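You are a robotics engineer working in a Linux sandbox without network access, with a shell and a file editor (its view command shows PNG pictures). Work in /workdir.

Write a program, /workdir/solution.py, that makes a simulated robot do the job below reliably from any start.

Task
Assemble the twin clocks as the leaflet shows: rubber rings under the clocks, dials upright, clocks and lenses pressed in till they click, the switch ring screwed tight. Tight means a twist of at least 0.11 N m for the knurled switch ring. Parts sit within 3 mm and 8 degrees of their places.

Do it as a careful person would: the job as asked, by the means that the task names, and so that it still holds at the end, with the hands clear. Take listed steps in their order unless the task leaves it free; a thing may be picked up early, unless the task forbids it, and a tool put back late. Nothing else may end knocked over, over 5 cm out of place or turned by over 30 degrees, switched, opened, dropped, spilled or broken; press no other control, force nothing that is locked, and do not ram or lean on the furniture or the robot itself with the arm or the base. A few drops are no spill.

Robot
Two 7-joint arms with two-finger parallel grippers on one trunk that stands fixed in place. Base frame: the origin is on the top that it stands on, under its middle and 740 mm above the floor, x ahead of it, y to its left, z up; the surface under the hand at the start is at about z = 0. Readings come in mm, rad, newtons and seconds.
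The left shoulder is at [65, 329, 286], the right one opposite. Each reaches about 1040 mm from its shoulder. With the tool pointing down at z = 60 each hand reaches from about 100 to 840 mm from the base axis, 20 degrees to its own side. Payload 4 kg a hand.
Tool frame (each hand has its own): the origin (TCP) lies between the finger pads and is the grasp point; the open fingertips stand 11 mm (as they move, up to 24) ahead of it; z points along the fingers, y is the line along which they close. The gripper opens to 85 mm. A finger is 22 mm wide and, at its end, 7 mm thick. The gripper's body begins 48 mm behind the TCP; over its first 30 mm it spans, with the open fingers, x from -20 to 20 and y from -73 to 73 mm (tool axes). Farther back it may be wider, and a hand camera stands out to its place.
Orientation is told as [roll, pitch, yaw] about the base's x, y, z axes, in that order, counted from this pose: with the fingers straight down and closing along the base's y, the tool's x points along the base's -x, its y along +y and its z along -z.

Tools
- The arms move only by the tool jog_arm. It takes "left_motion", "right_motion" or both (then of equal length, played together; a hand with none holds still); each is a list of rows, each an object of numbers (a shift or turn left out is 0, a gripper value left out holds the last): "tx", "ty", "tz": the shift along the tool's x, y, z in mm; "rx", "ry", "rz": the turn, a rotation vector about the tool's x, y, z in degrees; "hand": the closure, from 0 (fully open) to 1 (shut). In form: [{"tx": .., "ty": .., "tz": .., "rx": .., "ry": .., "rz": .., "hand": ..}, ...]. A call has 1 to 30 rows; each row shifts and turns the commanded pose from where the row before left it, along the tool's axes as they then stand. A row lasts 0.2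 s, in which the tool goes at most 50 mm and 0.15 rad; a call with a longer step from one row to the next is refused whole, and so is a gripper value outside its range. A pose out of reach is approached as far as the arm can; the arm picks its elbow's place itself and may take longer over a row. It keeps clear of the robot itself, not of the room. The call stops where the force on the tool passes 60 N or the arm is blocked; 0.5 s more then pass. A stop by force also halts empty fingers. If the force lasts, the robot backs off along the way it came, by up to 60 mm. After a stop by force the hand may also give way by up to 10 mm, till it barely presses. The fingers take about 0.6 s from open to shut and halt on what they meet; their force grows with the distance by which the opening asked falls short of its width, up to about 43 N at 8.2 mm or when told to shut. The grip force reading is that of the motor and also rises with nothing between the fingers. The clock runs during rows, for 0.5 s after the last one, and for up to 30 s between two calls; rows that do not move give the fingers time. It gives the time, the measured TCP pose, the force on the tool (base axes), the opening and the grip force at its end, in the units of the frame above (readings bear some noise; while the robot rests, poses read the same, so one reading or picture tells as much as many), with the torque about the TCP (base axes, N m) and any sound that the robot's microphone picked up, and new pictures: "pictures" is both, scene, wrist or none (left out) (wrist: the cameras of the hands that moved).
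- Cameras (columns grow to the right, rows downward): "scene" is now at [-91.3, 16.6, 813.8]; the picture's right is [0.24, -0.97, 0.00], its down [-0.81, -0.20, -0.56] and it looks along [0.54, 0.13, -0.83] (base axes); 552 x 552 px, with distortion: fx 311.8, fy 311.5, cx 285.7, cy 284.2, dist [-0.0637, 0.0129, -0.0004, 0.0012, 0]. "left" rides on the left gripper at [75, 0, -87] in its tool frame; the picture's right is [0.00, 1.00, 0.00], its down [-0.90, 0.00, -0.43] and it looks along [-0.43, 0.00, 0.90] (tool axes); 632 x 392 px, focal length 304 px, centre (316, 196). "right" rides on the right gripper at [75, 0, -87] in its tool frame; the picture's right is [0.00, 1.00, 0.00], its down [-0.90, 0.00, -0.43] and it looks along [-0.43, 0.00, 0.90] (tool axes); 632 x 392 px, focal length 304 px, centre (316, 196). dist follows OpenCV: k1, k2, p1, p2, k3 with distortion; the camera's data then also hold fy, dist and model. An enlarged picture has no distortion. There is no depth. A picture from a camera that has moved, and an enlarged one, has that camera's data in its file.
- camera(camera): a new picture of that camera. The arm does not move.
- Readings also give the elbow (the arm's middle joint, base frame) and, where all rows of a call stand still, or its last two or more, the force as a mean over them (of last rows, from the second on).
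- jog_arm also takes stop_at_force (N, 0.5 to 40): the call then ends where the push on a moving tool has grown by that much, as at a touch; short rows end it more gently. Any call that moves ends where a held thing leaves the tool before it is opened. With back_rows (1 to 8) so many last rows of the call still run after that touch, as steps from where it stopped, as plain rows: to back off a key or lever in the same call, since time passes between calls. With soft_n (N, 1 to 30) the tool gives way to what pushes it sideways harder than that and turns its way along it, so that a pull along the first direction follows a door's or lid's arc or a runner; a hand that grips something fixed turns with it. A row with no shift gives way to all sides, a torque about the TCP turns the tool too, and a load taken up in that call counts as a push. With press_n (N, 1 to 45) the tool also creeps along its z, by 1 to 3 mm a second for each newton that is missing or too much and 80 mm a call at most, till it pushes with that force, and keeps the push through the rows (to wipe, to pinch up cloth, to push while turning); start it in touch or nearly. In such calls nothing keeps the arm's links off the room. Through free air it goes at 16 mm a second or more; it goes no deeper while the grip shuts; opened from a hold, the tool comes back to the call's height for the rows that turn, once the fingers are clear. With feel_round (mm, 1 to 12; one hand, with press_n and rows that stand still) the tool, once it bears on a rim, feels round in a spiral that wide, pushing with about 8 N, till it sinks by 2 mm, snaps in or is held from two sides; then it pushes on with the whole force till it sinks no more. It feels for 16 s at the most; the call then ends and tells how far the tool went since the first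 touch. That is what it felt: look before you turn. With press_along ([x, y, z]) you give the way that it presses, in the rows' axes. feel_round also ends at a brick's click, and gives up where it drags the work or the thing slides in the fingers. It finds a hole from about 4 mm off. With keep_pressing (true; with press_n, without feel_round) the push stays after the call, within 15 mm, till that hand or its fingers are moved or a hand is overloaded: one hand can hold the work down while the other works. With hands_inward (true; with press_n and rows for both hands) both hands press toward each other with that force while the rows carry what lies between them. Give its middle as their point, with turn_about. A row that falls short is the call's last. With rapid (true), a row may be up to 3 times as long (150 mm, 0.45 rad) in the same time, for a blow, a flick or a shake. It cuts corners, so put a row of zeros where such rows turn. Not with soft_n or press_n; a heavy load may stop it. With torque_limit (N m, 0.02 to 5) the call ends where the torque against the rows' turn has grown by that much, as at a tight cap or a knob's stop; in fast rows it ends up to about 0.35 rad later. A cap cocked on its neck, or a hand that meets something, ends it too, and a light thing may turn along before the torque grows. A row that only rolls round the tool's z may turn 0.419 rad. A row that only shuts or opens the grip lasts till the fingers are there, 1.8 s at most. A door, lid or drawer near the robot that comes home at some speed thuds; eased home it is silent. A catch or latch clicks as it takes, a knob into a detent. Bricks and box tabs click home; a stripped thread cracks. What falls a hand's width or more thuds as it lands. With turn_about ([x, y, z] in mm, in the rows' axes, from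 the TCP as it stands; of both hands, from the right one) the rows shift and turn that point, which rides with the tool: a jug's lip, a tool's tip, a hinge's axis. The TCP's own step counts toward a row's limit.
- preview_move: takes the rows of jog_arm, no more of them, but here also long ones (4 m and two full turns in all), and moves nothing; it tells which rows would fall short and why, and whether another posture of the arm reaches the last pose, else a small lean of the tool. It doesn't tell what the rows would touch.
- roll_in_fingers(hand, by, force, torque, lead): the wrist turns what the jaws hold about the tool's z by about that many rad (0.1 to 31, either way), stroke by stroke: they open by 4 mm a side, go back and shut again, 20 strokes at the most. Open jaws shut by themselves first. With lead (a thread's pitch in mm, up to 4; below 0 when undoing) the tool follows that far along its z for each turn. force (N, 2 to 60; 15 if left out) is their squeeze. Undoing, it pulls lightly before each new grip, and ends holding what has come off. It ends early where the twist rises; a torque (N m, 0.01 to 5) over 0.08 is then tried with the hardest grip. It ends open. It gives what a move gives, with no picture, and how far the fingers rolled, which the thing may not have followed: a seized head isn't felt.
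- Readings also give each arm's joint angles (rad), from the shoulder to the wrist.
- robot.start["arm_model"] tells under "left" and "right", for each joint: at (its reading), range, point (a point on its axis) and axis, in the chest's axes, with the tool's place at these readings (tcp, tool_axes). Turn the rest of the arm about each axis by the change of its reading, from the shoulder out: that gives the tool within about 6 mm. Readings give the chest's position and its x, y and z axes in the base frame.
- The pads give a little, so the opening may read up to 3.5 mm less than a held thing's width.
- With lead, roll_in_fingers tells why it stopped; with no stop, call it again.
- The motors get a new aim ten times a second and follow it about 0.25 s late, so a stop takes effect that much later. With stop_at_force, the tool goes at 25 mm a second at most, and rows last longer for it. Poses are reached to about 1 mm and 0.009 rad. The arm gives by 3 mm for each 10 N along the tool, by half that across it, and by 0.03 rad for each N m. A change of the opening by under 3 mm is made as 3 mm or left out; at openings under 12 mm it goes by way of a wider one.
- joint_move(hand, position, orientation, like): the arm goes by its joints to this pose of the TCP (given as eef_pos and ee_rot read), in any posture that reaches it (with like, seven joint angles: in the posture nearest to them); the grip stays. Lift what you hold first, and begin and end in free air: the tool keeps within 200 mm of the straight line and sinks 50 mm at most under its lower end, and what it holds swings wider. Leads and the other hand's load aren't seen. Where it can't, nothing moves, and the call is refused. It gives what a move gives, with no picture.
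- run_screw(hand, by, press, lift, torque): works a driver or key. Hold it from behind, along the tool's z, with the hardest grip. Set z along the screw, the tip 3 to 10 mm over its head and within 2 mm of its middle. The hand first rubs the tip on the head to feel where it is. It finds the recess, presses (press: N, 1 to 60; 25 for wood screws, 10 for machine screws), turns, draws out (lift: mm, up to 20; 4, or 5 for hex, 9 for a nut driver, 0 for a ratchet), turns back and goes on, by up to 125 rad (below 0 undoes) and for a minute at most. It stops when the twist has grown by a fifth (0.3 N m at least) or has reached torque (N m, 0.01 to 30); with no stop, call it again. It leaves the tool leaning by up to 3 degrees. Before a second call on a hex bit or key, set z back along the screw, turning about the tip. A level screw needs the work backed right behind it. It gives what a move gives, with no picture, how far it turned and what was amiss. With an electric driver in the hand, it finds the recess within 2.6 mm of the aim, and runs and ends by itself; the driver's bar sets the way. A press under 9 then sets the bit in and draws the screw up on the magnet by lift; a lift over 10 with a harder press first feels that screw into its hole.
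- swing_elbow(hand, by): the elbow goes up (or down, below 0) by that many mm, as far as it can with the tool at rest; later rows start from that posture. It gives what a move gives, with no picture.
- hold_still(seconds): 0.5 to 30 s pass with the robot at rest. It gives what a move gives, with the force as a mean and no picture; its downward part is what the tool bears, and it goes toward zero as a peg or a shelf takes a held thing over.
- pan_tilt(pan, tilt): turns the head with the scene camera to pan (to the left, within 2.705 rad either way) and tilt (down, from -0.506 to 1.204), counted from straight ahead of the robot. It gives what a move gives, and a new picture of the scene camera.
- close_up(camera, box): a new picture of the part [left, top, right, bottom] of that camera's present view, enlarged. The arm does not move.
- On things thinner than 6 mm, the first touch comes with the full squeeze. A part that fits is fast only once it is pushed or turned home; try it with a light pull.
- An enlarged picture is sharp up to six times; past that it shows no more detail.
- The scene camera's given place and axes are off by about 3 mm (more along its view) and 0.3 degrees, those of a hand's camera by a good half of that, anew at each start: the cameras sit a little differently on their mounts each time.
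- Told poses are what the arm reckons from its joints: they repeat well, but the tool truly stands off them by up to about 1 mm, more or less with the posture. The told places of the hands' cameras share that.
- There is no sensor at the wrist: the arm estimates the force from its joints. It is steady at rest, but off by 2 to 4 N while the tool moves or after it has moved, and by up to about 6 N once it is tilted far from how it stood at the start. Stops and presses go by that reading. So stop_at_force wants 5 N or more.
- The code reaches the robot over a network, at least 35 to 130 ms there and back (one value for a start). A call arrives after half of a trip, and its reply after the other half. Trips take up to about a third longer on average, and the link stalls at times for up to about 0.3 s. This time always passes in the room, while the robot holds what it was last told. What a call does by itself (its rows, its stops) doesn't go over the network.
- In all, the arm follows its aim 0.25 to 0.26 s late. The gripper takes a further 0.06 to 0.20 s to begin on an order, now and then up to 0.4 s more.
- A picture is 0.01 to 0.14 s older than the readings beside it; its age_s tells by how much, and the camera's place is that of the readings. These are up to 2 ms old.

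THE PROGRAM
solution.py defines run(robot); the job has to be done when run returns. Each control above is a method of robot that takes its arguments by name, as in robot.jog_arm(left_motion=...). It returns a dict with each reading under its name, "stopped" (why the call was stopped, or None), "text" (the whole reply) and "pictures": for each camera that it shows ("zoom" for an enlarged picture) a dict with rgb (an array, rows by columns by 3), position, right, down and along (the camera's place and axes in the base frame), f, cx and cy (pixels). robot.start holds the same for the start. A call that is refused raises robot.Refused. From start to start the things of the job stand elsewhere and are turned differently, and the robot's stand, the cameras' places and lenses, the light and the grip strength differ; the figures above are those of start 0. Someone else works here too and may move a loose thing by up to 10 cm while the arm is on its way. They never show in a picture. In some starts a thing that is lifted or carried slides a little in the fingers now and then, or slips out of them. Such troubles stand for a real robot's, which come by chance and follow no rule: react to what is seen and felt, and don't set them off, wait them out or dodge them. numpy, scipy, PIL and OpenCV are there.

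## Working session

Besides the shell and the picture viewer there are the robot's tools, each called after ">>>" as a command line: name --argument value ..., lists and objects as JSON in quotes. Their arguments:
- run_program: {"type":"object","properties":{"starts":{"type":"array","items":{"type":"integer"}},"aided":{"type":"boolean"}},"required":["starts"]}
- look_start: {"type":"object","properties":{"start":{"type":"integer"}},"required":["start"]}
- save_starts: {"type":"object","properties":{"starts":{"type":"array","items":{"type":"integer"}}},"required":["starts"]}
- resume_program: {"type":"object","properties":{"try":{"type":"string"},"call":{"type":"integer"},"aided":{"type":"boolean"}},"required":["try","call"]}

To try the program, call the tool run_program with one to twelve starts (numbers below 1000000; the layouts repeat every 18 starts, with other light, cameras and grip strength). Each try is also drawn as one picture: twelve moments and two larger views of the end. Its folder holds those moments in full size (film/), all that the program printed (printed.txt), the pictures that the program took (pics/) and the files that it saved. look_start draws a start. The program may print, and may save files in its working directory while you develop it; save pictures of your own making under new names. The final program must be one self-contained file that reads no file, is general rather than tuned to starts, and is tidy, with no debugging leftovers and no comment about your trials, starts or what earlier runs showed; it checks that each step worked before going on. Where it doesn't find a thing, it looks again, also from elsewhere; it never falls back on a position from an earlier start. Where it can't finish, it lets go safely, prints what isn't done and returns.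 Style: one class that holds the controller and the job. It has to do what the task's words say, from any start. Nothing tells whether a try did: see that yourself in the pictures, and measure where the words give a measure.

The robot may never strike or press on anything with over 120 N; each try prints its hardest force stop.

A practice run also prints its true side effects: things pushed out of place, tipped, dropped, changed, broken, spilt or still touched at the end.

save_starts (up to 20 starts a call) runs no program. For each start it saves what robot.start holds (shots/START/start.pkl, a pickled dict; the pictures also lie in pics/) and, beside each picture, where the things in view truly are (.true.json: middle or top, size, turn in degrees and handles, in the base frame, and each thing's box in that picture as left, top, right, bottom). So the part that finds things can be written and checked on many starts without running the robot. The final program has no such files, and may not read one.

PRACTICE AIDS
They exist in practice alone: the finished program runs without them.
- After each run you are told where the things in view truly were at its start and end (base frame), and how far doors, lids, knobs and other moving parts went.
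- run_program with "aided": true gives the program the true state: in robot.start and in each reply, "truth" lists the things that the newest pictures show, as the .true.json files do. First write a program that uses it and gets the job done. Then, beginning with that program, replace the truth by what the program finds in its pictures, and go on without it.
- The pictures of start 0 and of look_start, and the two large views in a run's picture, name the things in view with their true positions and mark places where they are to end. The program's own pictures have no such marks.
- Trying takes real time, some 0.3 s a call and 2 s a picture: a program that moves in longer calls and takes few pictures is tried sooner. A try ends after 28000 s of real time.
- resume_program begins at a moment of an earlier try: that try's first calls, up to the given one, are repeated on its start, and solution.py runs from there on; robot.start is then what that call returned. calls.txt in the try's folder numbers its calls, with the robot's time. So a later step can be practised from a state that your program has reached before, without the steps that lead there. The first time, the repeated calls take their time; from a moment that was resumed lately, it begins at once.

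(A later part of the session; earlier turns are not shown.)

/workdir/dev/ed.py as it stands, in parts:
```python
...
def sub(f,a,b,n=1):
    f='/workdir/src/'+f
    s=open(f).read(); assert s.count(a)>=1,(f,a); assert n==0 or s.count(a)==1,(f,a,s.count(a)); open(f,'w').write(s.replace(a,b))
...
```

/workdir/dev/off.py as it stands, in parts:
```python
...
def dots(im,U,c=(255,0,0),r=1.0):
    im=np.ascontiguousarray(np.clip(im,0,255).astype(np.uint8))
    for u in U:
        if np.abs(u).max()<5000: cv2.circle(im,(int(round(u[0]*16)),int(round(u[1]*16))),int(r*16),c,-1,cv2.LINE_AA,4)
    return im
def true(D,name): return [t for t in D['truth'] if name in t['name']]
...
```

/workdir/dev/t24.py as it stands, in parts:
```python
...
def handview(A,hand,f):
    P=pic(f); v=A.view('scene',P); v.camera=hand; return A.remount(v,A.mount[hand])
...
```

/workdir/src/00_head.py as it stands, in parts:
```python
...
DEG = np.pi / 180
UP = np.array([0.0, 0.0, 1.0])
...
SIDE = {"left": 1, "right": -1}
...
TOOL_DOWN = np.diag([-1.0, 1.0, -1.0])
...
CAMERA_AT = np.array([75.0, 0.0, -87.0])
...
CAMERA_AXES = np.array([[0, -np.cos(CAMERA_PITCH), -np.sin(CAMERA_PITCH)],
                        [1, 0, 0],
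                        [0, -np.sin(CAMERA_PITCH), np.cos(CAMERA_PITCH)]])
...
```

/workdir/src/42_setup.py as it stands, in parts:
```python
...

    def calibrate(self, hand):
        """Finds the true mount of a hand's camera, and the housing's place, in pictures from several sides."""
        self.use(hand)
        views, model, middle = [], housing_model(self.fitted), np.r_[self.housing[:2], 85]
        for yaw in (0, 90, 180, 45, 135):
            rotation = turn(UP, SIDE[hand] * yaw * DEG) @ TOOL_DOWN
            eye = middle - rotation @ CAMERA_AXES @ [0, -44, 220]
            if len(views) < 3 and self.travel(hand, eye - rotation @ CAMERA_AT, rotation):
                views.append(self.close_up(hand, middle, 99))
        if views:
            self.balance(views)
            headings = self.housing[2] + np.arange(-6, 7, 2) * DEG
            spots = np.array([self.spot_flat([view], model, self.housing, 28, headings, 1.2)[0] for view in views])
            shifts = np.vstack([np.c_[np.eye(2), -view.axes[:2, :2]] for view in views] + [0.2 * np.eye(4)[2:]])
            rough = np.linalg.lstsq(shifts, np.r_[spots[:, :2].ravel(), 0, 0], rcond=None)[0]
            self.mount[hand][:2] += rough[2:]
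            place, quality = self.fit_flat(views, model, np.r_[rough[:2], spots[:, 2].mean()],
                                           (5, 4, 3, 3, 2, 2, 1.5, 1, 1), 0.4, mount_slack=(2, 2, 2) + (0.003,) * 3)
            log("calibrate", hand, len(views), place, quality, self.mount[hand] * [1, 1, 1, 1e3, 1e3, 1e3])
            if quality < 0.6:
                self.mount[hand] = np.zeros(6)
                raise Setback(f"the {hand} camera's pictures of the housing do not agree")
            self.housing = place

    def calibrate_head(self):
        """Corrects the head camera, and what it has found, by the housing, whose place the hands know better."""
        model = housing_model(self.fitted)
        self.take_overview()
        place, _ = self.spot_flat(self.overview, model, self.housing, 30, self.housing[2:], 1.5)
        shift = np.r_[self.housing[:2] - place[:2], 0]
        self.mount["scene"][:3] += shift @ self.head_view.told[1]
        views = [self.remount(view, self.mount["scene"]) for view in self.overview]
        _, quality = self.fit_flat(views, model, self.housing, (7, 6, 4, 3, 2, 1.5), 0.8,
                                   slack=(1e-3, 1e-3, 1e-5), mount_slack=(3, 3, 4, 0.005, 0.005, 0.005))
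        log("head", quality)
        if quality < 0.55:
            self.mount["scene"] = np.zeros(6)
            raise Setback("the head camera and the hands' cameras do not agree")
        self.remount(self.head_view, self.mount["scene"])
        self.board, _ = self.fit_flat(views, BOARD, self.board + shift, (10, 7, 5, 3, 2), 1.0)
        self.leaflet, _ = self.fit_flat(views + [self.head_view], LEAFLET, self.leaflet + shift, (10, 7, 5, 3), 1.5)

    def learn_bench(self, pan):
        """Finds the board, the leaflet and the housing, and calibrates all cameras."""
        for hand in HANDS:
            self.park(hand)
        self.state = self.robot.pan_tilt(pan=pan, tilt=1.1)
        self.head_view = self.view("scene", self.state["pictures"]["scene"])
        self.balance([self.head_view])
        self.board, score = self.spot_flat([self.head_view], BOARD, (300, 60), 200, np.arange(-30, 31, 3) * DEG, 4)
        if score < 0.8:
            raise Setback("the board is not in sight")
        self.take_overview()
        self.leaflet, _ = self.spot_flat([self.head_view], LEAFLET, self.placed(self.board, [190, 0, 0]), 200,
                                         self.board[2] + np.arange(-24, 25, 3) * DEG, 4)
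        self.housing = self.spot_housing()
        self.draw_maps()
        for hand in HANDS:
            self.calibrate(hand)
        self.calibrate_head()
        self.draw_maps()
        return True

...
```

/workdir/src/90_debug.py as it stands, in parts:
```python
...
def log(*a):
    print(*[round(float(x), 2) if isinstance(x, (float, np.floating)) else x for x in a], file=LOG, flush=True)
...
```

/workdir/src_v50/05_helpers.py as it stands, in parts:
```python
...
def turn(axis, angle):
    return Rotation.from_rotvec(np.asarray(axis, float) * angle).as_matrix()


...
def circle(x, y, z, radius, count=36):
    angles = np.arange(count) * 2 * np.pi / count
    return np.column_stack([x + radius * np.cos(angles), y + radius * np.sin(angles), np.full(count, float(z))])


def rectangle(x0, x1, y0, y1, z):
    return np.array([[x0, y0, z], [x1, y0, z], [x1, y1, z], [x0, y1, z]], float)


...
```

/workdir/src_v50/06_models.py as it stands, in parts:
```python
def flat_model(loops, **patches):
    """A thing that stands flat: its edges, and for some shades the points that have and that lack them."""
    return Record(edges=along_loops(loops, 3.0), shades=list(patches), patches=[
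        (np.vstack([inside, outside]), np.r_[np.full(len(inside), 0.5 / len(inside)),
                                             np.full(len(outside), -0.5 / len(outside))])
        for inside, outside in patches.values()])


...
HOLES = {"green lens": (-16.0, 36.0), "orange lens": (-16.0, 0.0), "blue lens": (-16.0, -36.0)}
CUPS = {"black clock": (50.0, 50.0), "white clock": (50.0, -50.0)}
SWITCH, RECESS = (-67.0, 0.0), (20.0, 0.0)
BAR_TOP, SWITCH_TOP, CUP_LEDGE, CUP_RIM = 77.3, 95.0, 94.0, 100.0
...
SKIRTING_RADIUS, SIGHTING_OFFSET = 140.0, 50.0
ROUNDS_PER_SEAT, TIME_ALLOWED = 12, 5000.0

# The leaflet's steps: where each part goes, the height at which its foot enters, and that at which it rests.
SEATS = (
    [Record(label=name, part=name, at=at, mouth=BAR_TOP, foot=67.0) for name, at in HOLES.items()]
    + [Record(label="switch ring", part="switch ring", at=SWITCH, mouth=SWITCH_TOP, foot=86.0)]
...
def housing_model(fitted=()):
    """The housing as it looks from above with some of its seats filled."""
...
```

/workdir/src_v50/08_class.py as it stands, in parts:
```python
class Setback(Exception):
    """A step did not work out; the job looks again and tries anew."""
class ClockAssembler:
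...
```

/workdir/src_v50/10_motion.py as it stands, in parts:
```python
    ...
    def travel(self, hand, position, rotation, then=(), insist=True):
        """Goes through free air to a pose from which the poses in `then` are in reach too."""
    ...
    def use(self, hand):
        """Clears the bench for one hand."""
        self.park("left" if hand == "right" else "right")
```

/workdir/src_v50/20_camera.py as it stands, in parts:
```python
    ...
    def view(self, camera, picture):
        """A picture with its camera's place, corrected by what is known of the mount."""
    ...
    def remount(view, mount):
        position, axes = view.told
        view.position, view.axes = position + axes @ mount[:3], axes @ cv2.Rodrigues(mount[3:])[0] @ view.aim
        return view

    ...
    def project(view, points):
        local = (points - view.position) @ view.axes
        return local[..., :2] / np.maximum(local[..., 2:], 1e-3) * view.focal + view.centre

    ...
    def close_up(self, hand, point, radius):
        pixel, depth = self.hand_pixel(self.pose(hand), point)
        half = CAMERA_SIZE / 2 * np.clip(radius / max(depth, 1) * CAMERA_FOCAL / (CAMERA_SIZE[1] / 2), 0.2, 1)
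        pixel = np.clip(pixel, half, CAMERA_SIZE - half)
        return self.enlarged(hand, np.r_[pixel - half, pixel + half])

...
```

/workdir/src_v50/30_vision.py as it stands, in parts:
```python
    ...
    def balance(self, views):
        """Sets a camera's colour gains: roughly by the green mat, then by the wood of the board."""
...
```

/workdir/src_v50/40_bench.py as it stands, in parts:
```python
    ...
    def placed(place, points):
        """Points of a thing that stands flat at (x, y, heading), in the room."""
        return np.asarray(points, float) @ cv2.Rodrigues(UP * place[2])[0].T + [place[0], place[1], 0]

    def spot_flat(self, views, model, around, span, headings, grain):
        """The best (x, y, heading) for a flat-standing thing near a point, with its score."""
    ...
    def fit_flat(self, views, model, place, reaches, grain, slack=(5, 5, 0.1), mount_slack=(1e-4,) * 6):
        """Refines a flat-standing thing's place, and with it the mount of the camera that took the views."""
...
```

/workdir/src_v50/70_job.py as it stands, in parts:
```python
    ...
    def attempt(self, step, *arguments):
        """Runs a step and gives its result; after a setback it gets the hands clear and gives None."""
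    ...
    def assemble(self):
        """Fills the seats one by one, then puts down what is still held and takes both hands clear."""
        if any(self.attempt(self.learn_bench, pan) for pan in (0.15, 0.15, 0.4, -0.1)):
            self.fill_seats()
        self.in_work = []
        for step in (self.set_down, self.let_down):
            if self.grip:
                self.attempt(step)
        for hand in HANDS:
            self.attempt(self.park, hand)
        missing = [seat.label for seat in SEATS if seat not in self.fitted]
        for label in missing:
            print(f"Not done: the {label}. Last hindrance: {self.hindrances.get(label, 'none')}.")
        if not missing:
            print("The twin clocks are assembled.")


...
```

```bash
cd /workdir/dev; cat > t27.py <<'E'
from t24 import *
cv2.setNumThreads(1)
k=np.array([1,1,57.3])
FULL=housing_model()
PLAIN=flat_model([rectangle(-39,-4,-54,54,BAR_TOP)]+[circle(*h,BAR_TOP,6.0) for h in HOLES.values()]+[circle(*SWITCH,SWITCH_TOP,9.1)]+[circle(*c,CUP_LEDGE,24.7) for c in CUPS.values()])
MS=(2,2,2)+(0.003,)*3
def load(f):
    D=pickle.load(open(f,'rb')); A=ClockAssembler(Fake); hand=D['hand']; A.gain[hand]=D['gain']
    views=[handview(A,hand,x) for x in D['files']]; spots=D['spots']
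    shifts = np.vstack([np.c_[np.eye(2), -view.axes[:2, :2]] for view in views] + [0.2 * np.eye(4)[2:]])
    rough = np.linalg.lstsq(shifts, np.r_[spots[:, :2].ravel(), 0, 0], rcond=None)[0]
    return A,D,hand,views,rough,np.r_[rough[:2],spots[:,2].mean()]
def old(A,hand,views,rough,p,z=0):
    A.mount[hand]=np.r_[rough[2:],z,0,0,0]
    for v in views: A.remount(v,A.mount[hand])
    return A.fit_flat(views,FULL,p,(5,4,3,3,2,2,1.5,1,1),0.4,mount_slack=MS)
def two(A,hand,views,rough,p,z=0):
    A.mount[hand]=np.r_[rough[2:],z,0,0,0]
    for v in views: A.remount(v,A.mount[hand])
    p,q=A.fit_flat(views,PLAIN,p,(4,3,3,2,2,1.5),0.4,mount_slack=MS)
    return A.fit_flat(views,FULL,p,(1.5,1.5,1,1,1),0.4,mount_slack=MS)
if __name__=='__main__':
    R={}
    for f in sorted(glob.glob('/workdir/cal/*.pkl'))[int(sys.argv[1])::2]:
        A,D,hand,views,rough,p=load(f); r={}
        for name,fn,z in (('old',old,0),('two',two,0),('old+3',old,3),('old-3',old,-3)):
            t=time.time(); place,q=fn(A,hand,views,rough,p,z); r[name]=(place-D['H'],q,A.mount[hand].copy(),time.time()-t)
        R[f]=r
    pickle.dump(R,open(f'/tmp/R{sys.argv[1]}.pkl','wb'))
E
(time python t27.py 0) > /tmp/a0 2>&1 & (python t27.py 1) > /tmp/a1 2>&1; wait; cat /tmp/a0 /tmp/a1
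cat > t28.py <<'E'
import pickle,numpy as np
np.set_printoptions(precision=2,suppress=True,linewidth=220)
R={**pickle.load(open('/tmp/R0.pkl','rb')),**pickle.load(open('/tmp/R1.pkl','rb'))}
names=list(next(iter(R.values())))
for n in names:
    q=np.array([r[n][1] for r in R.values()]); print(n,np.sort(q)[:12],np.median(q),np.mean([r[n][3] for r in R.values()]), np.std([r[n][2] for r in R.values()],0)*[1,1,1,1e3,1e3,1e3])
for f,r in R.items():
    if min(r[n][1] for n in names[:2])<0.8 or np.abs(r[names[0]][2]-r[names[1]][2])[:3].max()>0.5: print(f[12:],[ (round(r[n][1],2),r[n][2][:3].round(1)) for n in names])
E
python t28.py
```

```text
real	2m6.193s
user	1m46.997s
sys	0m14.596s
old [0.44 0.63 0.71 0.76 0.78 0.8  0.8  0.8  0.8  0.8  0.81 0.82] 0.9014265730574325 0.22071496970591492 [1.06 1.09 2.   0.42 0.38 0.19]
two [0.68 0.7  0.76 0.78 0.8  0.8  0.81 0.81 0.81 0.81 0.82 0.82] 0.903549015288869 0.23805360900425113 [1.05 1.06 2.08 0.77 0.69 0.37]
old+3 [0.62 0.7  0.77 0.78 0.8  0.8  0.81 0.81 0.81 0.81 0.81 0.82] 0.9015858147733955 0.2219904798557324 [1.06 1.08 2.01 0.41 0.37 0.19]
old-3 [0.43 0.61 0.7  0.73 0.74 0.79 0.79 0.79 0.79 0.81 0.81 0.81] 0.8999251385926432 0.22143568248110632 [1.06 1.09 2.   0.42 0.39 0.2 ]
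/038_start621_left.pkl [(0.63, array([-0.5, -0.5, -0.2])), (0.68, array([-0.6, -0.1, -0.3])), (0.62, array([-0.5, -0.7,  0.4])), (0.61, array([-0.5, -0.6, -0.6]))]
/042_start40023_left.pkl [(0.76, array([-1. ,  0.4,  4.7])), (0.78, array([-1.1,  0.3,  5.1])), (0.78, array([-1. ,  0.4,  4.9])), (0.74, array([-1. ,  0.4,  4.5]))]
/051_start90024_left.pkl [(0.44, array([-0.2,  2.1, -1.3])), (0.91, array([-0.1,  0.8,  2.1])), (0.91, array([-0.1,  0.9,  2.1])), (0.43, array([-0.2,  2.4, -2.1]))]
/035_start414_right.pkl [(0.71, array([-0.1,  0.4,  4.8])), (0.7, array([0. , 0.4, 5.2])), (0.7, array([-0.1,  0.4,  5. ])), (0.7, array([-0.2,  0.3,  4.6]))]
/041_start1016_right.pkl [(0.8, array([0.2, 0.8, 0.4])), (0.8, array([0.4, 0.7, 0.4])), (0.81, array([0.2, 0.8, 0.5])), (0.79, array([0.2, 0.8, 0.3]))]
/048_start90006_right.pkl [(0.78, array([-1.7, -0.3,  1.4])), (0.76, array([-1.7, -0.4,  1.7])), (0.77, array([-1.7, -0.3,  1.8])), (0.73, array([-1.7, -0.2,  0.8]))]
```

```bash
cd /workdir/dev; cat > t29.py <<'E'
from t27 import *
R={**pickle.load(open('/tmp/R0.pkl','rb')),**pickle.load(open('/tmp/R1.pkl','rb'))}
BAR=flat_model([rectangle(-39,-4,-54,54,BAR_TOP)]+[circle(*h,BAR_TOP,6.0) for h in HOLES.values()]+[circle(*SWITCH,SWITCH_TOP,9.1)])
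def two_bar(A,hand,views,rough,p,z=0):
    A.mount[hand]=np.r_[rough[2:],z,0,0,0]
    for v in views: A.remount(v,A.mount[hand])
    p,q=A.fit_flat(views,BAR,p,(4,3,3,2,2,1.5),0.4,mount_slack=MS)
    return A.fit_flat(views,FULL,p,(1.5,1.5,1,1,1),0.4,mount_slack=MS)
def narrow(A,hand,views,rough,p,z=0):
    A.mount[hand]=np.r_[rough[2:],z,0,0,0]
    for v in views: A.remount(v,A.mount[hand])
    p,q=A.fit_flat(views,PLAIN,p,(4,3,3,2,2,1.5),0.4,mount_slack=(2,2,3)+(0.001,)*3)
    return A.fit_flat(views,FULL,p,(1.5,1.5,1,1,1),0.4,mount_slack=MS)
rng=np.random.default_rng(int(sys.argv[1])); out=[]
for f in sorted(glob.glob('/workdir/cal/*.pkl'))[int(sys.argv[1])::2]:
    A,D,hand,views,rough,p=load(f); best=max(v[1] for v in R[f].values())
    rough=rough+np.r_[0,0,rng.normal(0,1.2,2)]; p=p+rng.normal(0,1,3)*[1,1,0.01]; z=rng.normal(0,3)
    out.append([fn(A,hand,views,rough,p,z)[1]-best for fn in (old,two,two_bar,narrow)])
out=np.array(out); print(len(out),(out<-0.1).sum(0),(out<-0.04).sum(0),out.mean(0)*100)
E
(time python t29.py 0) > /tmp/a0 2>&1 & (python t29.py 1) > /tmp/a1 2>&1; wait; cat /tmp/a0 /tmp/a1
cat > t30.py <<'E'
from t27 import *
ims=[]
for n in ('038_start621_left','035_start414_right'):
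    A,D,hand,views,rough,p=load(f'/workdir/cal/{n}.pkl'); place,q=two(A,hand,views,rough,p)
    ims.append(np.hstack([dots(v.image.copy(),A.project(v,A.placed(place,FULL.edges[0])),r=1.0) for v in views]))
cv2.imwrite('/workdir/v/a.png',np.vstack(ims)[...,::-1])
E
python t30.py
```

```text
135 [3 3 2 3] [3 3 3 3] [-1.59 -1.5  -1.17 -1.61]

real	2m20.124s
user	1m59.826s
sys	0m15.137s
134 [1 2 1 2] [1 2 1 2] [-0.77 -1.26 -0.99 -1.32]
```

View /workdir/v/a.png

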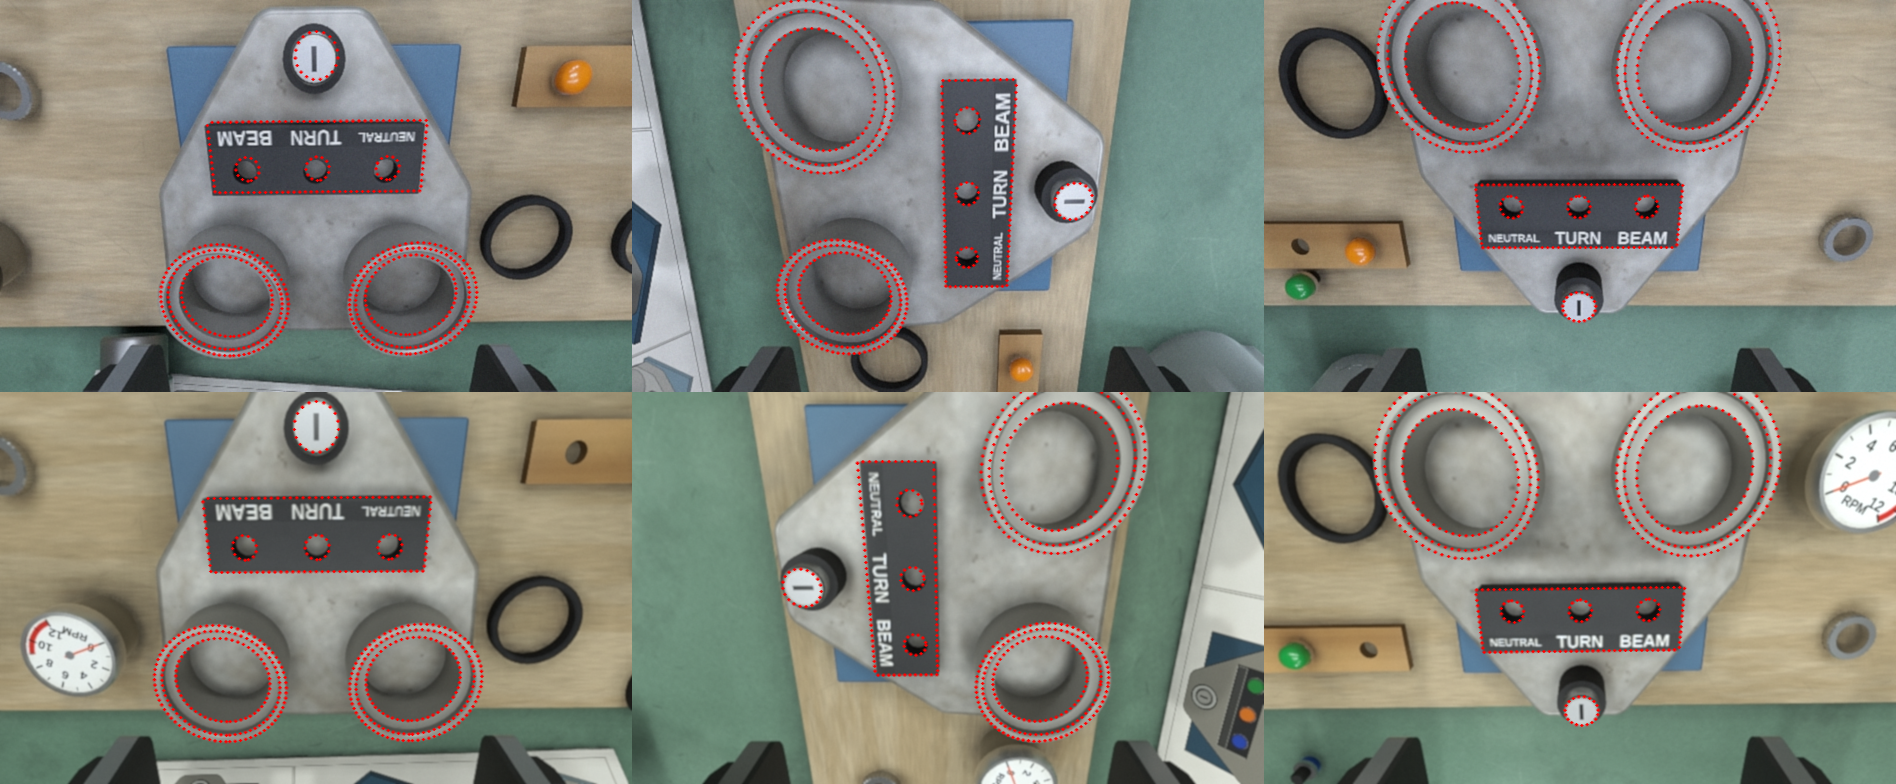

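```bash
cd /workdir/dev; cat > t31.py <<'E'
from t27 import *
R={**pickle.load(open('/tmp/R0.pkl','rb')),**pickle.load(open('/tmp/R1.pkl','rb'))}
rng=np.random.default_rng(10+int(sys.argv[1])); out=[]
for f in sorted(glob.glob('/workdir/cal/*.pkl'))[int(sys.argv[1])::2]:
    A,D,hand,views,rough,p=load(f); best=max(v[1] for v in R[f].values())
    rough=rough+np.r_[0,0,rng.normal(0,1.8,2)]; p=p+rng.normal(0,1,3)*[1.2,1.2,0.012]; z=rng.normal(0,2.5)
    out.append([old(A,hand,views,rough*sh,p,z+dz)[1]-best for sh in (1,0) for dz in (0,3,-3)])
out=np.array(out); print(len(out),(out<-0.05).sum(0),'z only',(out[:,:3].max(1)<-0.05).sum(),'all',(out.max(1)<-0.05).sum())
print(out[out[:,0]<-0.05])
E
(time python t31.py 0) > /tmp/a0 2>&1 & (python t31.py 1) > /tmp/a1 2>&1; wait; cat /tmp/a0 /tmp/a1
```

```text
135 [ 8  8 12  2  1  6] z only 3 all 0
[[-0.33 -0.37 -0.02 -0.02 -0.02 -0.01]
 [-0.52 -0.   -0.54 -0.01 -0.01 -0.5 ]
 [-0.51 -0.02 -0.57 -0.02 -0.01 -0.02]
 [-0.46 -0.48 -0.44 -0.01 -0.02 -0.02]
 [-0.4  -0.58 -0.01 -0.01 -0.01 -0.01]
 [-0.38 -0.37 -0.37 -0.   -0.01 -0.01]
 [-0.56 -0.44 -0.56 -0.33 -0.36 -0.01]
 [-0.48 -0.   -0.49 -0.   -0.01 -0.02]]

real	3m23.200s
user	2m49.153s
sys	0m29.225s
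134 [3 4 8 1 1 0] z only 2 all 0
[[-0.56 -0.59 -0.49 -0.    0.01 -0.01]
 [-0.43 -0.42 -0.02 -0.   -0.01 -0.02]
 [-0.58 -0.55 -0.54 -0.01  0.   -0.01]]
```

```bash
cd /workdir; cat > /tmp/e.py <<'E'
import sys; sys.path.insert(0,'/workdir/dev')
from ed import sub
s=open('/workdir/src/42_setup.py').read()
a=s.index('    def calibrate(self, hand):'); b=s.index('    def calibrate_head')
new='''    def fit_mount(self, hand, views):
        """A hand camera's mount and the housing's place, with how well they fit.

        The cups' rims lie close together and are easily taken for each other, so it tries several first guesses.
        """
        model, headings = housing_model(self.fitted), self.housing[2] + np.arange(-6, 7, 2) * DEG
        spots = np.array([self.spot_flat([view], model, self.housing, 28, headings, 1.2)[0] for view in views])
        shifts = np.vstack([np.c_[np.eye(2), -view.axes[:2, :2]] for view in views] + [0.2 * np.eye(4)[2:]])
        rough = np.linalg.lstsq(shifts, np.r_[spots[:, :2].ravel(), 0, 0], rcond=None)[0]
        fits = []
        for sideways, depth in itertools.product((rough[2:], (0, 0)), (0, 3, -3)):
            self.mount[hand] = np.r_[sideways, depth, 0, 0, 0]
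            place, quality = self.fit_flat(views, model, np.r_[rough[:2], spots[:, 2].mean()],
                                           (5, 4, 3, 3, 2, 2, 1.5, 1, 1), 0.4, mount_slack=(2, 2, 2) + (0.003,) * 3)
            fits.append((self.mount[hand], place, quality + (0 if fits else 0.02)))
        return max(fits, key=lambda fit: fit[2])

    def calibrate(self, hand, swivel):
        """Finds the true mount of a hand's camera, and the housing's place, in pictures from several sides."""
        self.use(hand)
        self.mount[hand] = np.zeros(6)
        views, middle = [], np.r_[self.housing[:2], 85]
        for yaw in (0, 90, 180, 45, 135):
            rotation = turn(UP, SIDE[hand] * (yaw + swivel) * DEG) @ TOOL_DOWN
            eye = middle - rotation @ CAMERA_AXES @ [0, -44, 220]
            if len(views) < 3 and self.travel(hand, eye - rotation @ CAMERA_AT, rotation):
                views.append(self.close_up(hand, middle, 99))
        if views:
            self.balance(views)
            self.mount[hand], place, quality = self.fit_mount(hand, views)
            log("calibrate", hand, len(views), place, quality, self.mount[hand] * [1, 1, 1, 1e3, 1e3, 1e3])
            if quality < 0.6:
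                raise Setback(f"the {hand} camera's pictures of the housing do not agree")
            self.housing = place

'''
new=new.replace("fits.append((self.mount[hand], place, quality + (0 if fits else 0.02)))","fits.append((self.mount[hand], place, quality))")
s=s[:a]+new+s[b:]
s=s.replace('def learn_bench(self, pan):','def learn_bench(self, pan, swivel):').replace('self.calibrate(hand)','self.calibrate(hand, swivel)')
open('/workdir/src/42_setup.py','w').write(s)
sub('70_job.py','if any(self.attempt(self.learn_bench, pan) for pan in (0.15, 0.15, 0.4, -0.1)):','if any(self.attempt(self.learn_bench, *outlook) for outlook in FIRST_LOOKS):')
sub('06_models.py','ROUNDS_PER_SEAT, TIME_ALLOWED = 12, 5000.0\n','ROUNDS_PER_SEAT, TIME_ALLOWED = 12, 5000.0\n\n# The head\'s pan and the hands\' swivel, in rad and degrees, for the first look over the bench and its repeats.\nFIRST_LOOKS = ((0.15, 0), (0.15, -15), (0.4, 15), (-0.1, -30))\n')
E
python /tmp/e.py; diff -r src src_v50; grep -n "learn_bench\|calibrate" src/*.py; cat src/90_debug.py
```

```text
diff -r src/06_models.py src_v50/06_models.py
101,103d100
< # The head's pan and the hands' swivel, in rad and degrees, for the first look over the bench and its repeats.
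< FIRST_LOOKS = ((0.15, 0), (0.15, -15), (0.4, 15), (-0.1, -30))
< 
diff -r src/42_setup.py src_v50/42_setup.py
21,38c21
<     def fit_mount(self, hand, views):
<         """A hand camera's mount and the housing's place, with how well they fit.
< 
<         The cups' rims lie close together and are easily taken for each other, so it tries several first guesses.
<         """
<         model, headings = housing_model(self.fitted), self.housing[2] + np.arange(-6, 7, 2) * DEG
<         spots = np.array([self.spot_flat([view], model, self.housing, 28, headings, 1.2)[0] for view in views])
<         shifts = np.vstack([np.c_[np.eye(2), -view.axes[:2, :2]] for view in views] + [0.2 * np.eye(4)[2:]])
<         rough = np.linalg.lstsq(shifts, np.r_[spots[:, :2].ravel(), 0, 0], rcond=None)[0]
<         fits = []
<         for sideways, depth in itertools.product((rough[2:], (0, 0)), (0, 3, -3)):
<             self.mount[hand] = np.r_[sideways, depth, 0, 0, 0]
<             place, quality = self.fit_flat(views, model, np.r_[rough[:2], spots[:, 2].mean()],
<                                            (5, 4, 3, 3, 2, 2, 1.5, 1, 1), 0.4, mount_slack=(2, 2, 2) + (0.003,) * 3)
<             fits.append((self.mount[hand], place, quality))
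<         return max(fits, key=lambda fit: fit[2])
< 
<     def calibrate(self, hand, swivel):
---
>     def calibrate(self, hand):
41,42c24
<         self.mount[hand] = np.zeros(6)
<         views, middle = [], np.r_[self.housing[:2], 85]
---
>         views, model, middle = [], housing_model(self.fitted), np.r_[self.housing[:2], 85]
44c26
<             rotation = turn(UP, SIDE[hand] * (yaw + swivel) * DEG) @ TOOL_DOWN
---
>             rotation = turn(UP, SIDE[hand] * yaw * DEG) @ TOOL_DOWN
50c32,38
<             self.mount[hand], place, quality = self.fit_mount(hand, views)
---
>             headings = self.housing[2] + np.arange(-6, 7, 2) * DEG
>             spots = np.array([self.spot_flat([view], model, self.housing, 28, headings, 1.2)[0] for view in views])
>             shifts = np.vstack([np.c_[np.eye(2), -view.axes[:2, :2]] for view in views] + [0.2 * np.eye(4)[2:]])
>             rough = np.linalg.lstsq(shifts, np.r_[spots[:, :2].ravel(), 0, 0], rcond=None)[0]
>             self.mount[hand][:2] += rough[2:]
>             place, quality = self.fit_flat(views, model, np.r_[rough[:2], spots[:, 2].mean()],
>                                            (5, 4, 3, 3, 2, 2, 1.5, 1, 1), 0.4, mount_slack=(2, 2, 2) + (0.003,) * 3)
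52a41
>                 self.mount[hand] = np.zeros(6)
74c63
<     def learn_bench(self, pan, swivel):
---
>     def learn_bench(self, pan):
90c79
<             self.calibrate(hand, swivel)
---
>             self.calibrate(hand)
diff -r src/70_job.py src_v50/70_job.py
308c308
<         if any(self.attempt(self.learn_bench, *outlook) for outlook in FIRST_LOOKS):
---
>         if any(self.attempt(self.learn_bench, pan) for pan in (0.15, 0.15, 0.4, -0.1)):
src/42_setup.py:38:    def calibrate(self, hand, swivel):
src/42_setup.py:51:            log("calibrate", hand, len(views), place, quality, self.mount[hand] * [1, 1, 1, 1e3, 1e3, 1e3])
src/42_setup.py:56:    def calibrate_head(self):
src/42_setup.py:74:    def learn_bench(self, pan, swivel):
src/42_setup.py:75:        """Finds the board, the leaflet and the housing, and calibrates all cameras."""
src/42_setup.py:90:            self.calibrate(hand, swivel)
src/42_setup.py:91:        self.calibrate_head()
src/70_job.py:308:        if any(self.attempt(self.learn_bench, *outlook) for outlook in FIRST_LOOKS):


np.set_printoptions(precision=2, suppress=True, linewidth=200)
COUNT = [0]
LOG = open('log.txt', 'w')
def log(*a):
    print(*[round(float(x), 2) if isinstance(x, (float, np.floating)) else x for x in a], file=LOG, flush=True)
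def brief(reply):
    return [l[:230] for l in reply["text"].splitlines() if any(k in l for k in ("heard", "stopped", "first touch", "rolled"))]
def save(tag, view, A, what):
    import pickle
    COUNT[0] += 1
    pickle.dump((view, what), open("%03d_%s.pkl" % (COUNT[0], tag), "wb"))
NAMES = {'green lamp lens': 'green lens', 'orange lamp lens': 'orange lens', 'blue lamp lens': 'blue lens', 'rubber mounting ring': 'rubber ring',
         'knurled switch ring': 'switch ring', 'black speedometer': 'black clock', 'white rev counter': 'white clock'}
def _enlarged(self, camera, box):
    reply = self.robot.close_up(camera=camera, box=[int(round(edge)) for edge in box])
    self.truth = reply.get("truth") or []
    return self.view(camera, reply["pictures"]["zoom"])
ClockAssembler.enlarged = _enlarged
def truly(A, name, centre, rotation):
    for t in A.truth:
        if NAMES.get(t["name"]) == name and np.linalg.norm(t["centre"] - centre) < 40:
            log("   TRUE", (t["centre"] - centre) @ rotation, "tilt", t["tilt"], "yaw", t["yaw"])
_shortfall = ClockAssembler.shortfall
def _logged(self, hand, path):
    text = _shortfall(self, hand, path)
    if text:
        log("   objection", hand, path[-1][0].round(), path[-1][1][:, 2], path[-1][1][:, 0], " ".join(text.split())[:260])
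    return text
ClockAssembler.shortfall = _logged
_routes = ClockAssembler.routes
def _r(self, hand, goal):
    n = 0
    for path in _routes(self, hand, goal):
        n += 1
        yield path
    if not n:
        log("   no route", hand, goal[0], goal[1][:, 2], goal[1][:, 0], "from", self.pose(hand)[0])
ClockAssembler.routes = _r

def trace(e):
    import traceback
    return traceback.format_exc() if isinstance(e, (ValueError, cv2.error)) else ""
JL = open('joints.txt', 'w')
_jog = ClockAssembler.jog
def _j(self, hand, rows, **o):
    r = _jog(self, hand, rows, **o)
    p, R = self.pose(hand)
    if "heard" in r["text"]: log("      HEARD", hand, len(rows), list(o), p, brief(r), r.get("heard"))
    print(round(r["clock"], 1), hand[0], len(rows), p.round(), R[:, 2], round(np.arctan2(-R[1, 0], -R[0, 0]) / DEG), np.array(r[hand + "_joint angles"]), np.array(r[hand + "_elbow"]).round(), file=JL, flush=True)
    return r
ClockAssembler.jog = _j

PRESET, LAST = 0, 0
if PRESET or LAST:
    _init = ClockAssembler.__init__
    def _i(self, robot):
        _init(self, robot)
        self.fitted = SEATS[:PRESET]; self.begun.add(SEATS[PRESET].label)
    ClockAssembler.__init__ = _i
    SEATS = SEATS[:LAST or 8]


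DROPS, TRENCH, ONLY = 0, False, "clock"
if DROPS: ROUNDS_PER_SEAT = 8
if DROPS:
    import sys as _sys
    _rng = np.random.default_rng()
    _plan = {}
    _glide, _advance = ClockAssembler.glide, ClockAssembler.advance
    def _a(self, seat):
        self.seat_now = seat.label
        _plan.setdefault(seat.label, _rng.choice(["pick", "travel", "enter"], p=[0.15, 0.8, 0.05]) if _rng.random() < DROPS and ONLY in seat.part else None)
        return _advance(self, seat)
    def _g(self, hand, path):
        caller = _sys._getframe(1).f_code.co_name
        outer = _sys._getframe(2).f_code.co_name
        if TRENCH and caller == "pick" and self.holding(hand) and _plan.get(self.seat_now) and "clock" not in self.grip.name:
            _glide(self, hand, path)
            R = self.pose(hand)[1]
            spot = self.placed(self.housing, [_rng.uniform(3, 25), _rng.uniform(-22, 22), 122 + SHAPES[self.grip.name].height / 2])
            if self.travel(hand, spot - R @ self.grip.centre, R):
                _plan[self.seat_now] = "pick"
                path = [self.pose(hand)]
            else: return
        elif TRENCH: return _glide(self, hand, path)
        if self.holding(hand) and _plan.get(self.seat_now) == caller and outer != "park":
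            _plan[self.seat_now] = None
            dense = [pose for a, b in zip([self.pose(hand)] + path, path) for pose in self.line(a, b, 48)]
            k = len(dense) - 1 if caller == "pick" else int(_rng.integers(len(dense)))
            if k: self.follow(hand, dense[:k])
            rows = self.rows(hand, dense[k:k + 2])
            rows[0]["hand"] = float(np.clip(1 - (self.grip.width + 8) / FULL_OPENING, 0, 1))
            self.jog(hand, rows)
            p, R = self.pose(hand)
            log("Setback DROP", self.grip.name, caller, (p + R @ self.grip.centre).round(), "housing", ((p + R @ self.grip.centre - [*self.housing[:2], 0]) @ turn(UP, self.housing[2])).round())
            self.jog(hand, [{"hand": 1.0}])
            t = [t for t in self.robot.camera(camera="scene").get("truth") or [] if NAMES.get(t["name"]) == self.grip.name]
            log("Setback LANDED", [(np.round(x["centre"]).tolist(), x["tilt"]) for x in t])
            raise Setback("injected")
        return _glide(self, hand, path)
    ClockAssembler.glide, ClockAssembler.advance = _g, _a

_fetch = ClockAssembler.fetch
def _f(self, seat, part):
    import pickle
    COUNT[0] += 1
    keep = {k: v for k, v in vars(self).items() if k not in ("robot", "state")}
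    keep["state"] = {k: v for k, v in self.state.items() if k != "pictures"}
    if COUNT[0] < 6: pickle.dump((keep, seat, part), open("%03d_fetch.pk2" % COUNT[0], "wb"))
    log("board", self.board, "housing", self.housing)
    return _fetch(self, seat, part)
ClockAssembler.fetch = _f
ROUNDS_PER_SEAT = 4 if LAST == 1 else ROUNDS_PER_SEAT
```

```bash
cd /workdir; sed -i 's/^PRESET, LAST = 0, 0/PRESET, LAST = 0, 1/' src/90_debug.py; sh build.sh; cat >> solution.py <<'E'

_lb = ClockAssembler.learn_bench
def _l(self, pan, swivel):
    _lb(self, pan, swivel)
    log("LOOK", pan, swivel, self.board, self.housing, self.leaflet)
    if swivel != -30: raise Setback("forced repeat")
    return True
ClockAssembler.learn_bench = _l
E
sed -i 's/^PRESET, LAST = 0, 1/PRESET, LAST = 0, 0/' src/90_debug.py; python -c "import ast;ast.parse(open('solution.py').read())"; for L in $(seq 0 17); do python - <<E
import json
for t in json.load(open('/workdir/shots/$L/pics/000_scene.true.json'))['things']:
    if 'housing' in t['name']: print($L,t['centre'][:2],t['yaw'])
E
done
```

```text
0 [319.0, 150.0] -90.0
1 [319.0, 50.0] -90.0
2 [319.0, 50.0] -90.0
3 [319.0, 150.0] -90.0
4 [319.0, 0.0] -90.0
5 [319.0, 50.0] -90.0
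6 [294.0, 35.0] 75.0
7 [319.0, 100.0] -90.0
8 [267.0, 62.0] -85.0
9 [269.0, 150.0] -90.0
10 [269.0, 0.0] -90.0
11 [319.0, 150.0] -90.0
12 [269.0, 50.0] -90.0
13 [319.0, 50.0] -90.0
14 [269.0, 50.0] -90.0
15 [319.0, 50.0] -90.0
16 [319.0, 50.0] -90.0
17 [315.0, 134.0] -87.0
```

>>> run_program --starts '[90024,90000,90010,90009]'

```text
start 90024: the program ran to its end; ended at 205 s after 152 calls; force stops 0; side effects: none; picture: runs/052_start90024/film.png
truly, at the start (base frame, mm): clock housing middle [295.0, 35.0, 59.0], turned 75.0 degrees; rubber mounting ring middle [339.0, 280.0, 24.0], turned 149.0 degrees; rubber mounting ring middle [384.0, 197.0, 24.0], turned 177.0 degrees; green lamp lens middle [223.0, 245.0, 30.0], turned -92.0 degrees; orange lamp lens middle [222.0, 200.0, 30.0], turned -92.0 degrees; blue lamp lens middle [131.0, 287.0, 12.0], turned -123.0 degrees; black speedometer middle [229.0, -196.0, 42.0], turned 13.0 degrees; white rev counter middle [424.0, -163.0, 27.0], turned 92.0 degrees; knurled switch ring middle [217.0, -125.0, 23.0], turned -92.0 degrees; clocks leaflet middle [549.0, 162.0, 133.0], turned -85.0 degrees; clock parts board middle [277.0, 53.0, 13.0], turned -92.0 degrees
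truly, at the end (base frame, mm): clock housing middle [295.0, 35.0, 59.0], turned 75.0 degrees; rubber mounting ring middle [339.0, 280.0, 24.0], turned 149.0 degrees; rubber mounting ring middle [384.0, 197.0, 24.0], turned 177.0 degrees; green lamp lens middle [301.0, -4.0, 79.0], turned -91.0 degrees; orange lamp lens middle [222.0, 200.0, 30.0], turned -92.0 degrees; blue lamp lens middle [131.0, 287.0, 12.0], turned -123.0 degrees; black speedometer middle [229.0, -196.0, 42.0], turned 13.0 degrees; white rev counter middle [424.0, -163.0, 27.0], turned 92.0 degrees; knurled switch ring middle [217.0, -125.0, 23.0], turned -92.0 degrees; yellow duster middle [309.0, -493.0, 22.0], its own corners [[368.0, -470.0, 5.0], [415.0, -534.0, 17.0], [259.0, -435.0, 43.0], [304.0, -403.0, 1.0]], 20% lying open; water tub middle [466.0, 550.0, 28.0], turned -90.0 degrees; clocks leaflet middle [549.0, 162.0, 133.0], turned -85.0 degrees
The twin clocks are assembled.

start 90000: the program ran to its end; ended at 202 s after 154 calls; force stops 0; side effects: none; picture: runs/052_start90000/film.png
truly, at the start (base frame, mm): clock housing middle [319.0, 150.0, 59.0], turned -90.0 degrees; rubber mounting ring middle [411.0, 402.0, 24.0], turned 107.0 degrees; rubber mounting ring middle [361.0, 293.0, 24.0], turned -90.0 degrees; green lamp lens middle [261.0, 340.0, 30.0], turned -90.0 degrees; orange lamp lens middle [326.0, 361.0, 30.0], turned 124.0 degrees; black speedometer middle [345.0, -94.0, 42.0], turned -141.0 degrees; white rev counter middle [366.0, 5.0, 42.0], turned -115.0 degrees; knurled switch ring middle [266.0, -30.0, 23.0], turned -90.0 degrees; clocks leaflet middle [580.0, 183.0, 133.0], turned -88.0 degrees; clock parts board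 middle [321.0, 150.0, 13.0], turned -90.0 degrees
truly, at the end (base frame, mm): clock housing middle [319.0, 150.0, 59.0], turned -90.0 degrees; rubber mounting ring middle [411.0, 402.0, 24.0], turned 107.0 degrees; rubber mounting ring middle [361.0, 293.0, 24.0], turned -90.0 degrees; green lamp lens middle [303.0, 186.0, 79.0], turned 135.0 degrees; orange lamp lens middle [326.0, 361.0, 30.0], turned 124.0 degrees; black speedometer middle [345.0, -94.0, 42.0], turned -141.0 degrees; white rev counter middle [366.0, 5.0, 42.0], turned -115.0 degrees; knurled switch ring middle [266.0, -30.0, 23.0], turned -90.0 degrees; yellow duster middle [359.0, -393.0, 22.0], its own corners [[418.0, -370.0, 5.0], [465.0, -434.0, 17.0], [309.0, -335.0, 43.0], [354.0, -303.0, 1.0]], 20% lying open; water tub middle [516.0, 650.0, 28.0], turned -90.0 degrees; clock parts board middle [321.0, 150.0, 13.0], turned -90.0 degrees; clocks leaflet middle [580.0, 183.0, 133.0], turned -88.0 degrees
The twin clocks are assembled.

start 90010: the program ran to its end; ended at 194 s after 154 calls; force stops 0; side effects: none; picture: runs/052_start90010/film.png
truly, at the start (base frame, mm): clock housing middle [269.0, 0.0, 59.0], turned -90.0 degrees; rubber mounting ring middle [335.0, 246.0, 24.0], turned -84.0 degrees; rubber mounting ring middle [370.0, 154.0, 24.0], turned -42.0 degrees; green lamp lens middle [211.0, 190.0, 30.0], turned -90.0 degrees; orange lamp lens middle [253.0, 185.0, 30.0], turned -151.0 degrees; blue lamp lens middle [139.0, 237.0, 12.0], turned 73.0 degrees; black speedometer middle [316.0, -225.0, 42.0], turned -70.0 degrees; white rev counter middle [316.0, -145.0, 42.0], turned -115.0 degrees; knurled switch ring middle [216.0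, -180.0, 23.0], turned -90.0 degrees; clocks leaflet middle [531.0, 28.0, 133.0], turned -92.0 degrees; clock parts board middle [271.0, 0.0, 13.0], turned -90.0 degrees; water tub middle [466.0, 500.0, 28.0], turned -90.0 degrees
truly, at the end (base frame, mm): clock housing middle [269.0, 0.0, 59.0], turned -90.0 degrees; rubber mounting ring middle [335.0, 246.0, 24.0], turned -84.0 degrees; rubber mounting ring middle [370.0, 154.0, 24.0], turned -42.0 degrees; green lamp lens middle [253.0, 36.0, 79.0], turned -180.0 degrees; orange lamp lens middle [253.0, 185.0, 30.0], turned -151.0 degrees; blue lamp lens middle [139.0, 237.0, 12.0], turned 73.0 degrees; black speedometer middle [316.0, -225.0, 42.0], turned -70.0 degrees; white rev counter middle [316.0, -145.0, 42.0], turned -115.0 degrees; knurled switch ring middle [216.0, -180.0, 23.0], turned -90.0 degrees; yellow duster middle [309.0, -543.0, 22.0], its own corners [[368.0, -520.0, 5.0], [415.0, -584.0, 17.0], [259.0, -485.0, 43.0], [304.0, -453.0, 1.0]], 20% lying open; water tub middle [466.0, 500.0, 28.0], turned -90.0 degrees
The twin clocks are assembled.

start 90009: the program ran to its end; ended at 208 s after 209 calls; force stops 0; side effects: none; picture: runs/052_start90009/film.png
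truly, at the start (base frame, mm): clock housing middle [269.0, 150.0, 59.0], turned -90.0 degrees; rubber mounting ring middle [311.0, 385.0, 24.0], turned -90.0 degrees; rubber mounting ring middle [311.0, 293.0, 24.0], turned -90.0 degrees; green lamp lens middle [185.0, 342.0, 30.0], turned -169.0 degrees; orange lamp lens middle [211.0, 295.0, 30.0], turned -90.0 degrees; blue lamp lens middle [211.0, 385.0, 30.0], turned -90.0 degrees; black speedometer middle [316.0, -75.0, 42.0], turned -70.0 degrees; white rev counter middle [409.0, 10.0, 31.0], turned -180.0 degrees; knurled switch ring middle [216.0, -30.0, 23.0], turned -90.0 degrees; clocks leaflet middle [549.0, 163.0, 133.0], turned -96.0 degrees; clock parts board middle [271.0, 150.0, 13.0], turned -90.0 degrees; water tub middle [466.0, 650.0, 28.0], turned -90.0 degrees
truly, at the end (base frame, mm): clock housing middle [269.0, 150.0, 59.0], turned -90.0 degrees; rubber mounting ring middle [311.0, 385.0, 24.0], turned -90.0 degrees; rubber mounting ring middle [311.0, 293.0, 24.0], turned -90.0 degrees; green lamp lens middle [253.0, 186.0, 79.0], turned -170.0 degrees; orange lamp lens middle [211.0, 295.0, 30.0], turned -90.0 degrees; blue lamp lens middle [211.0, 385.0, 30.0], turned -90.0 degrees; black speedometer middle [316.0, -75.0, 42.0], turned -70.0 degrees; white rev counter middle [409.0, 10.0, 31.0], turned -180.0 degrees; knurled switch ring middle [216.0, -30.0, 23.0], turned -90.0 degrees; water tub middle [466.0, 650.0, 28.0], turned -90.0 degrees; yellow duster middle [309.0, -393.0, 22.0], its own corners [[368.0, -370.0, 5.0], [415.0, -434.0, 17.0], [259.0, -335.0, 43.0], [304.0, -303.0, 1.0]], 20% lying open; clock parts board middle [271.0, 150.0, 13.0], turned -90.0 degrees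; clocks leaflet middle [549.0, 163.0, 133.0], turned -96.0 degrees
The twin clocks are assembled.
```

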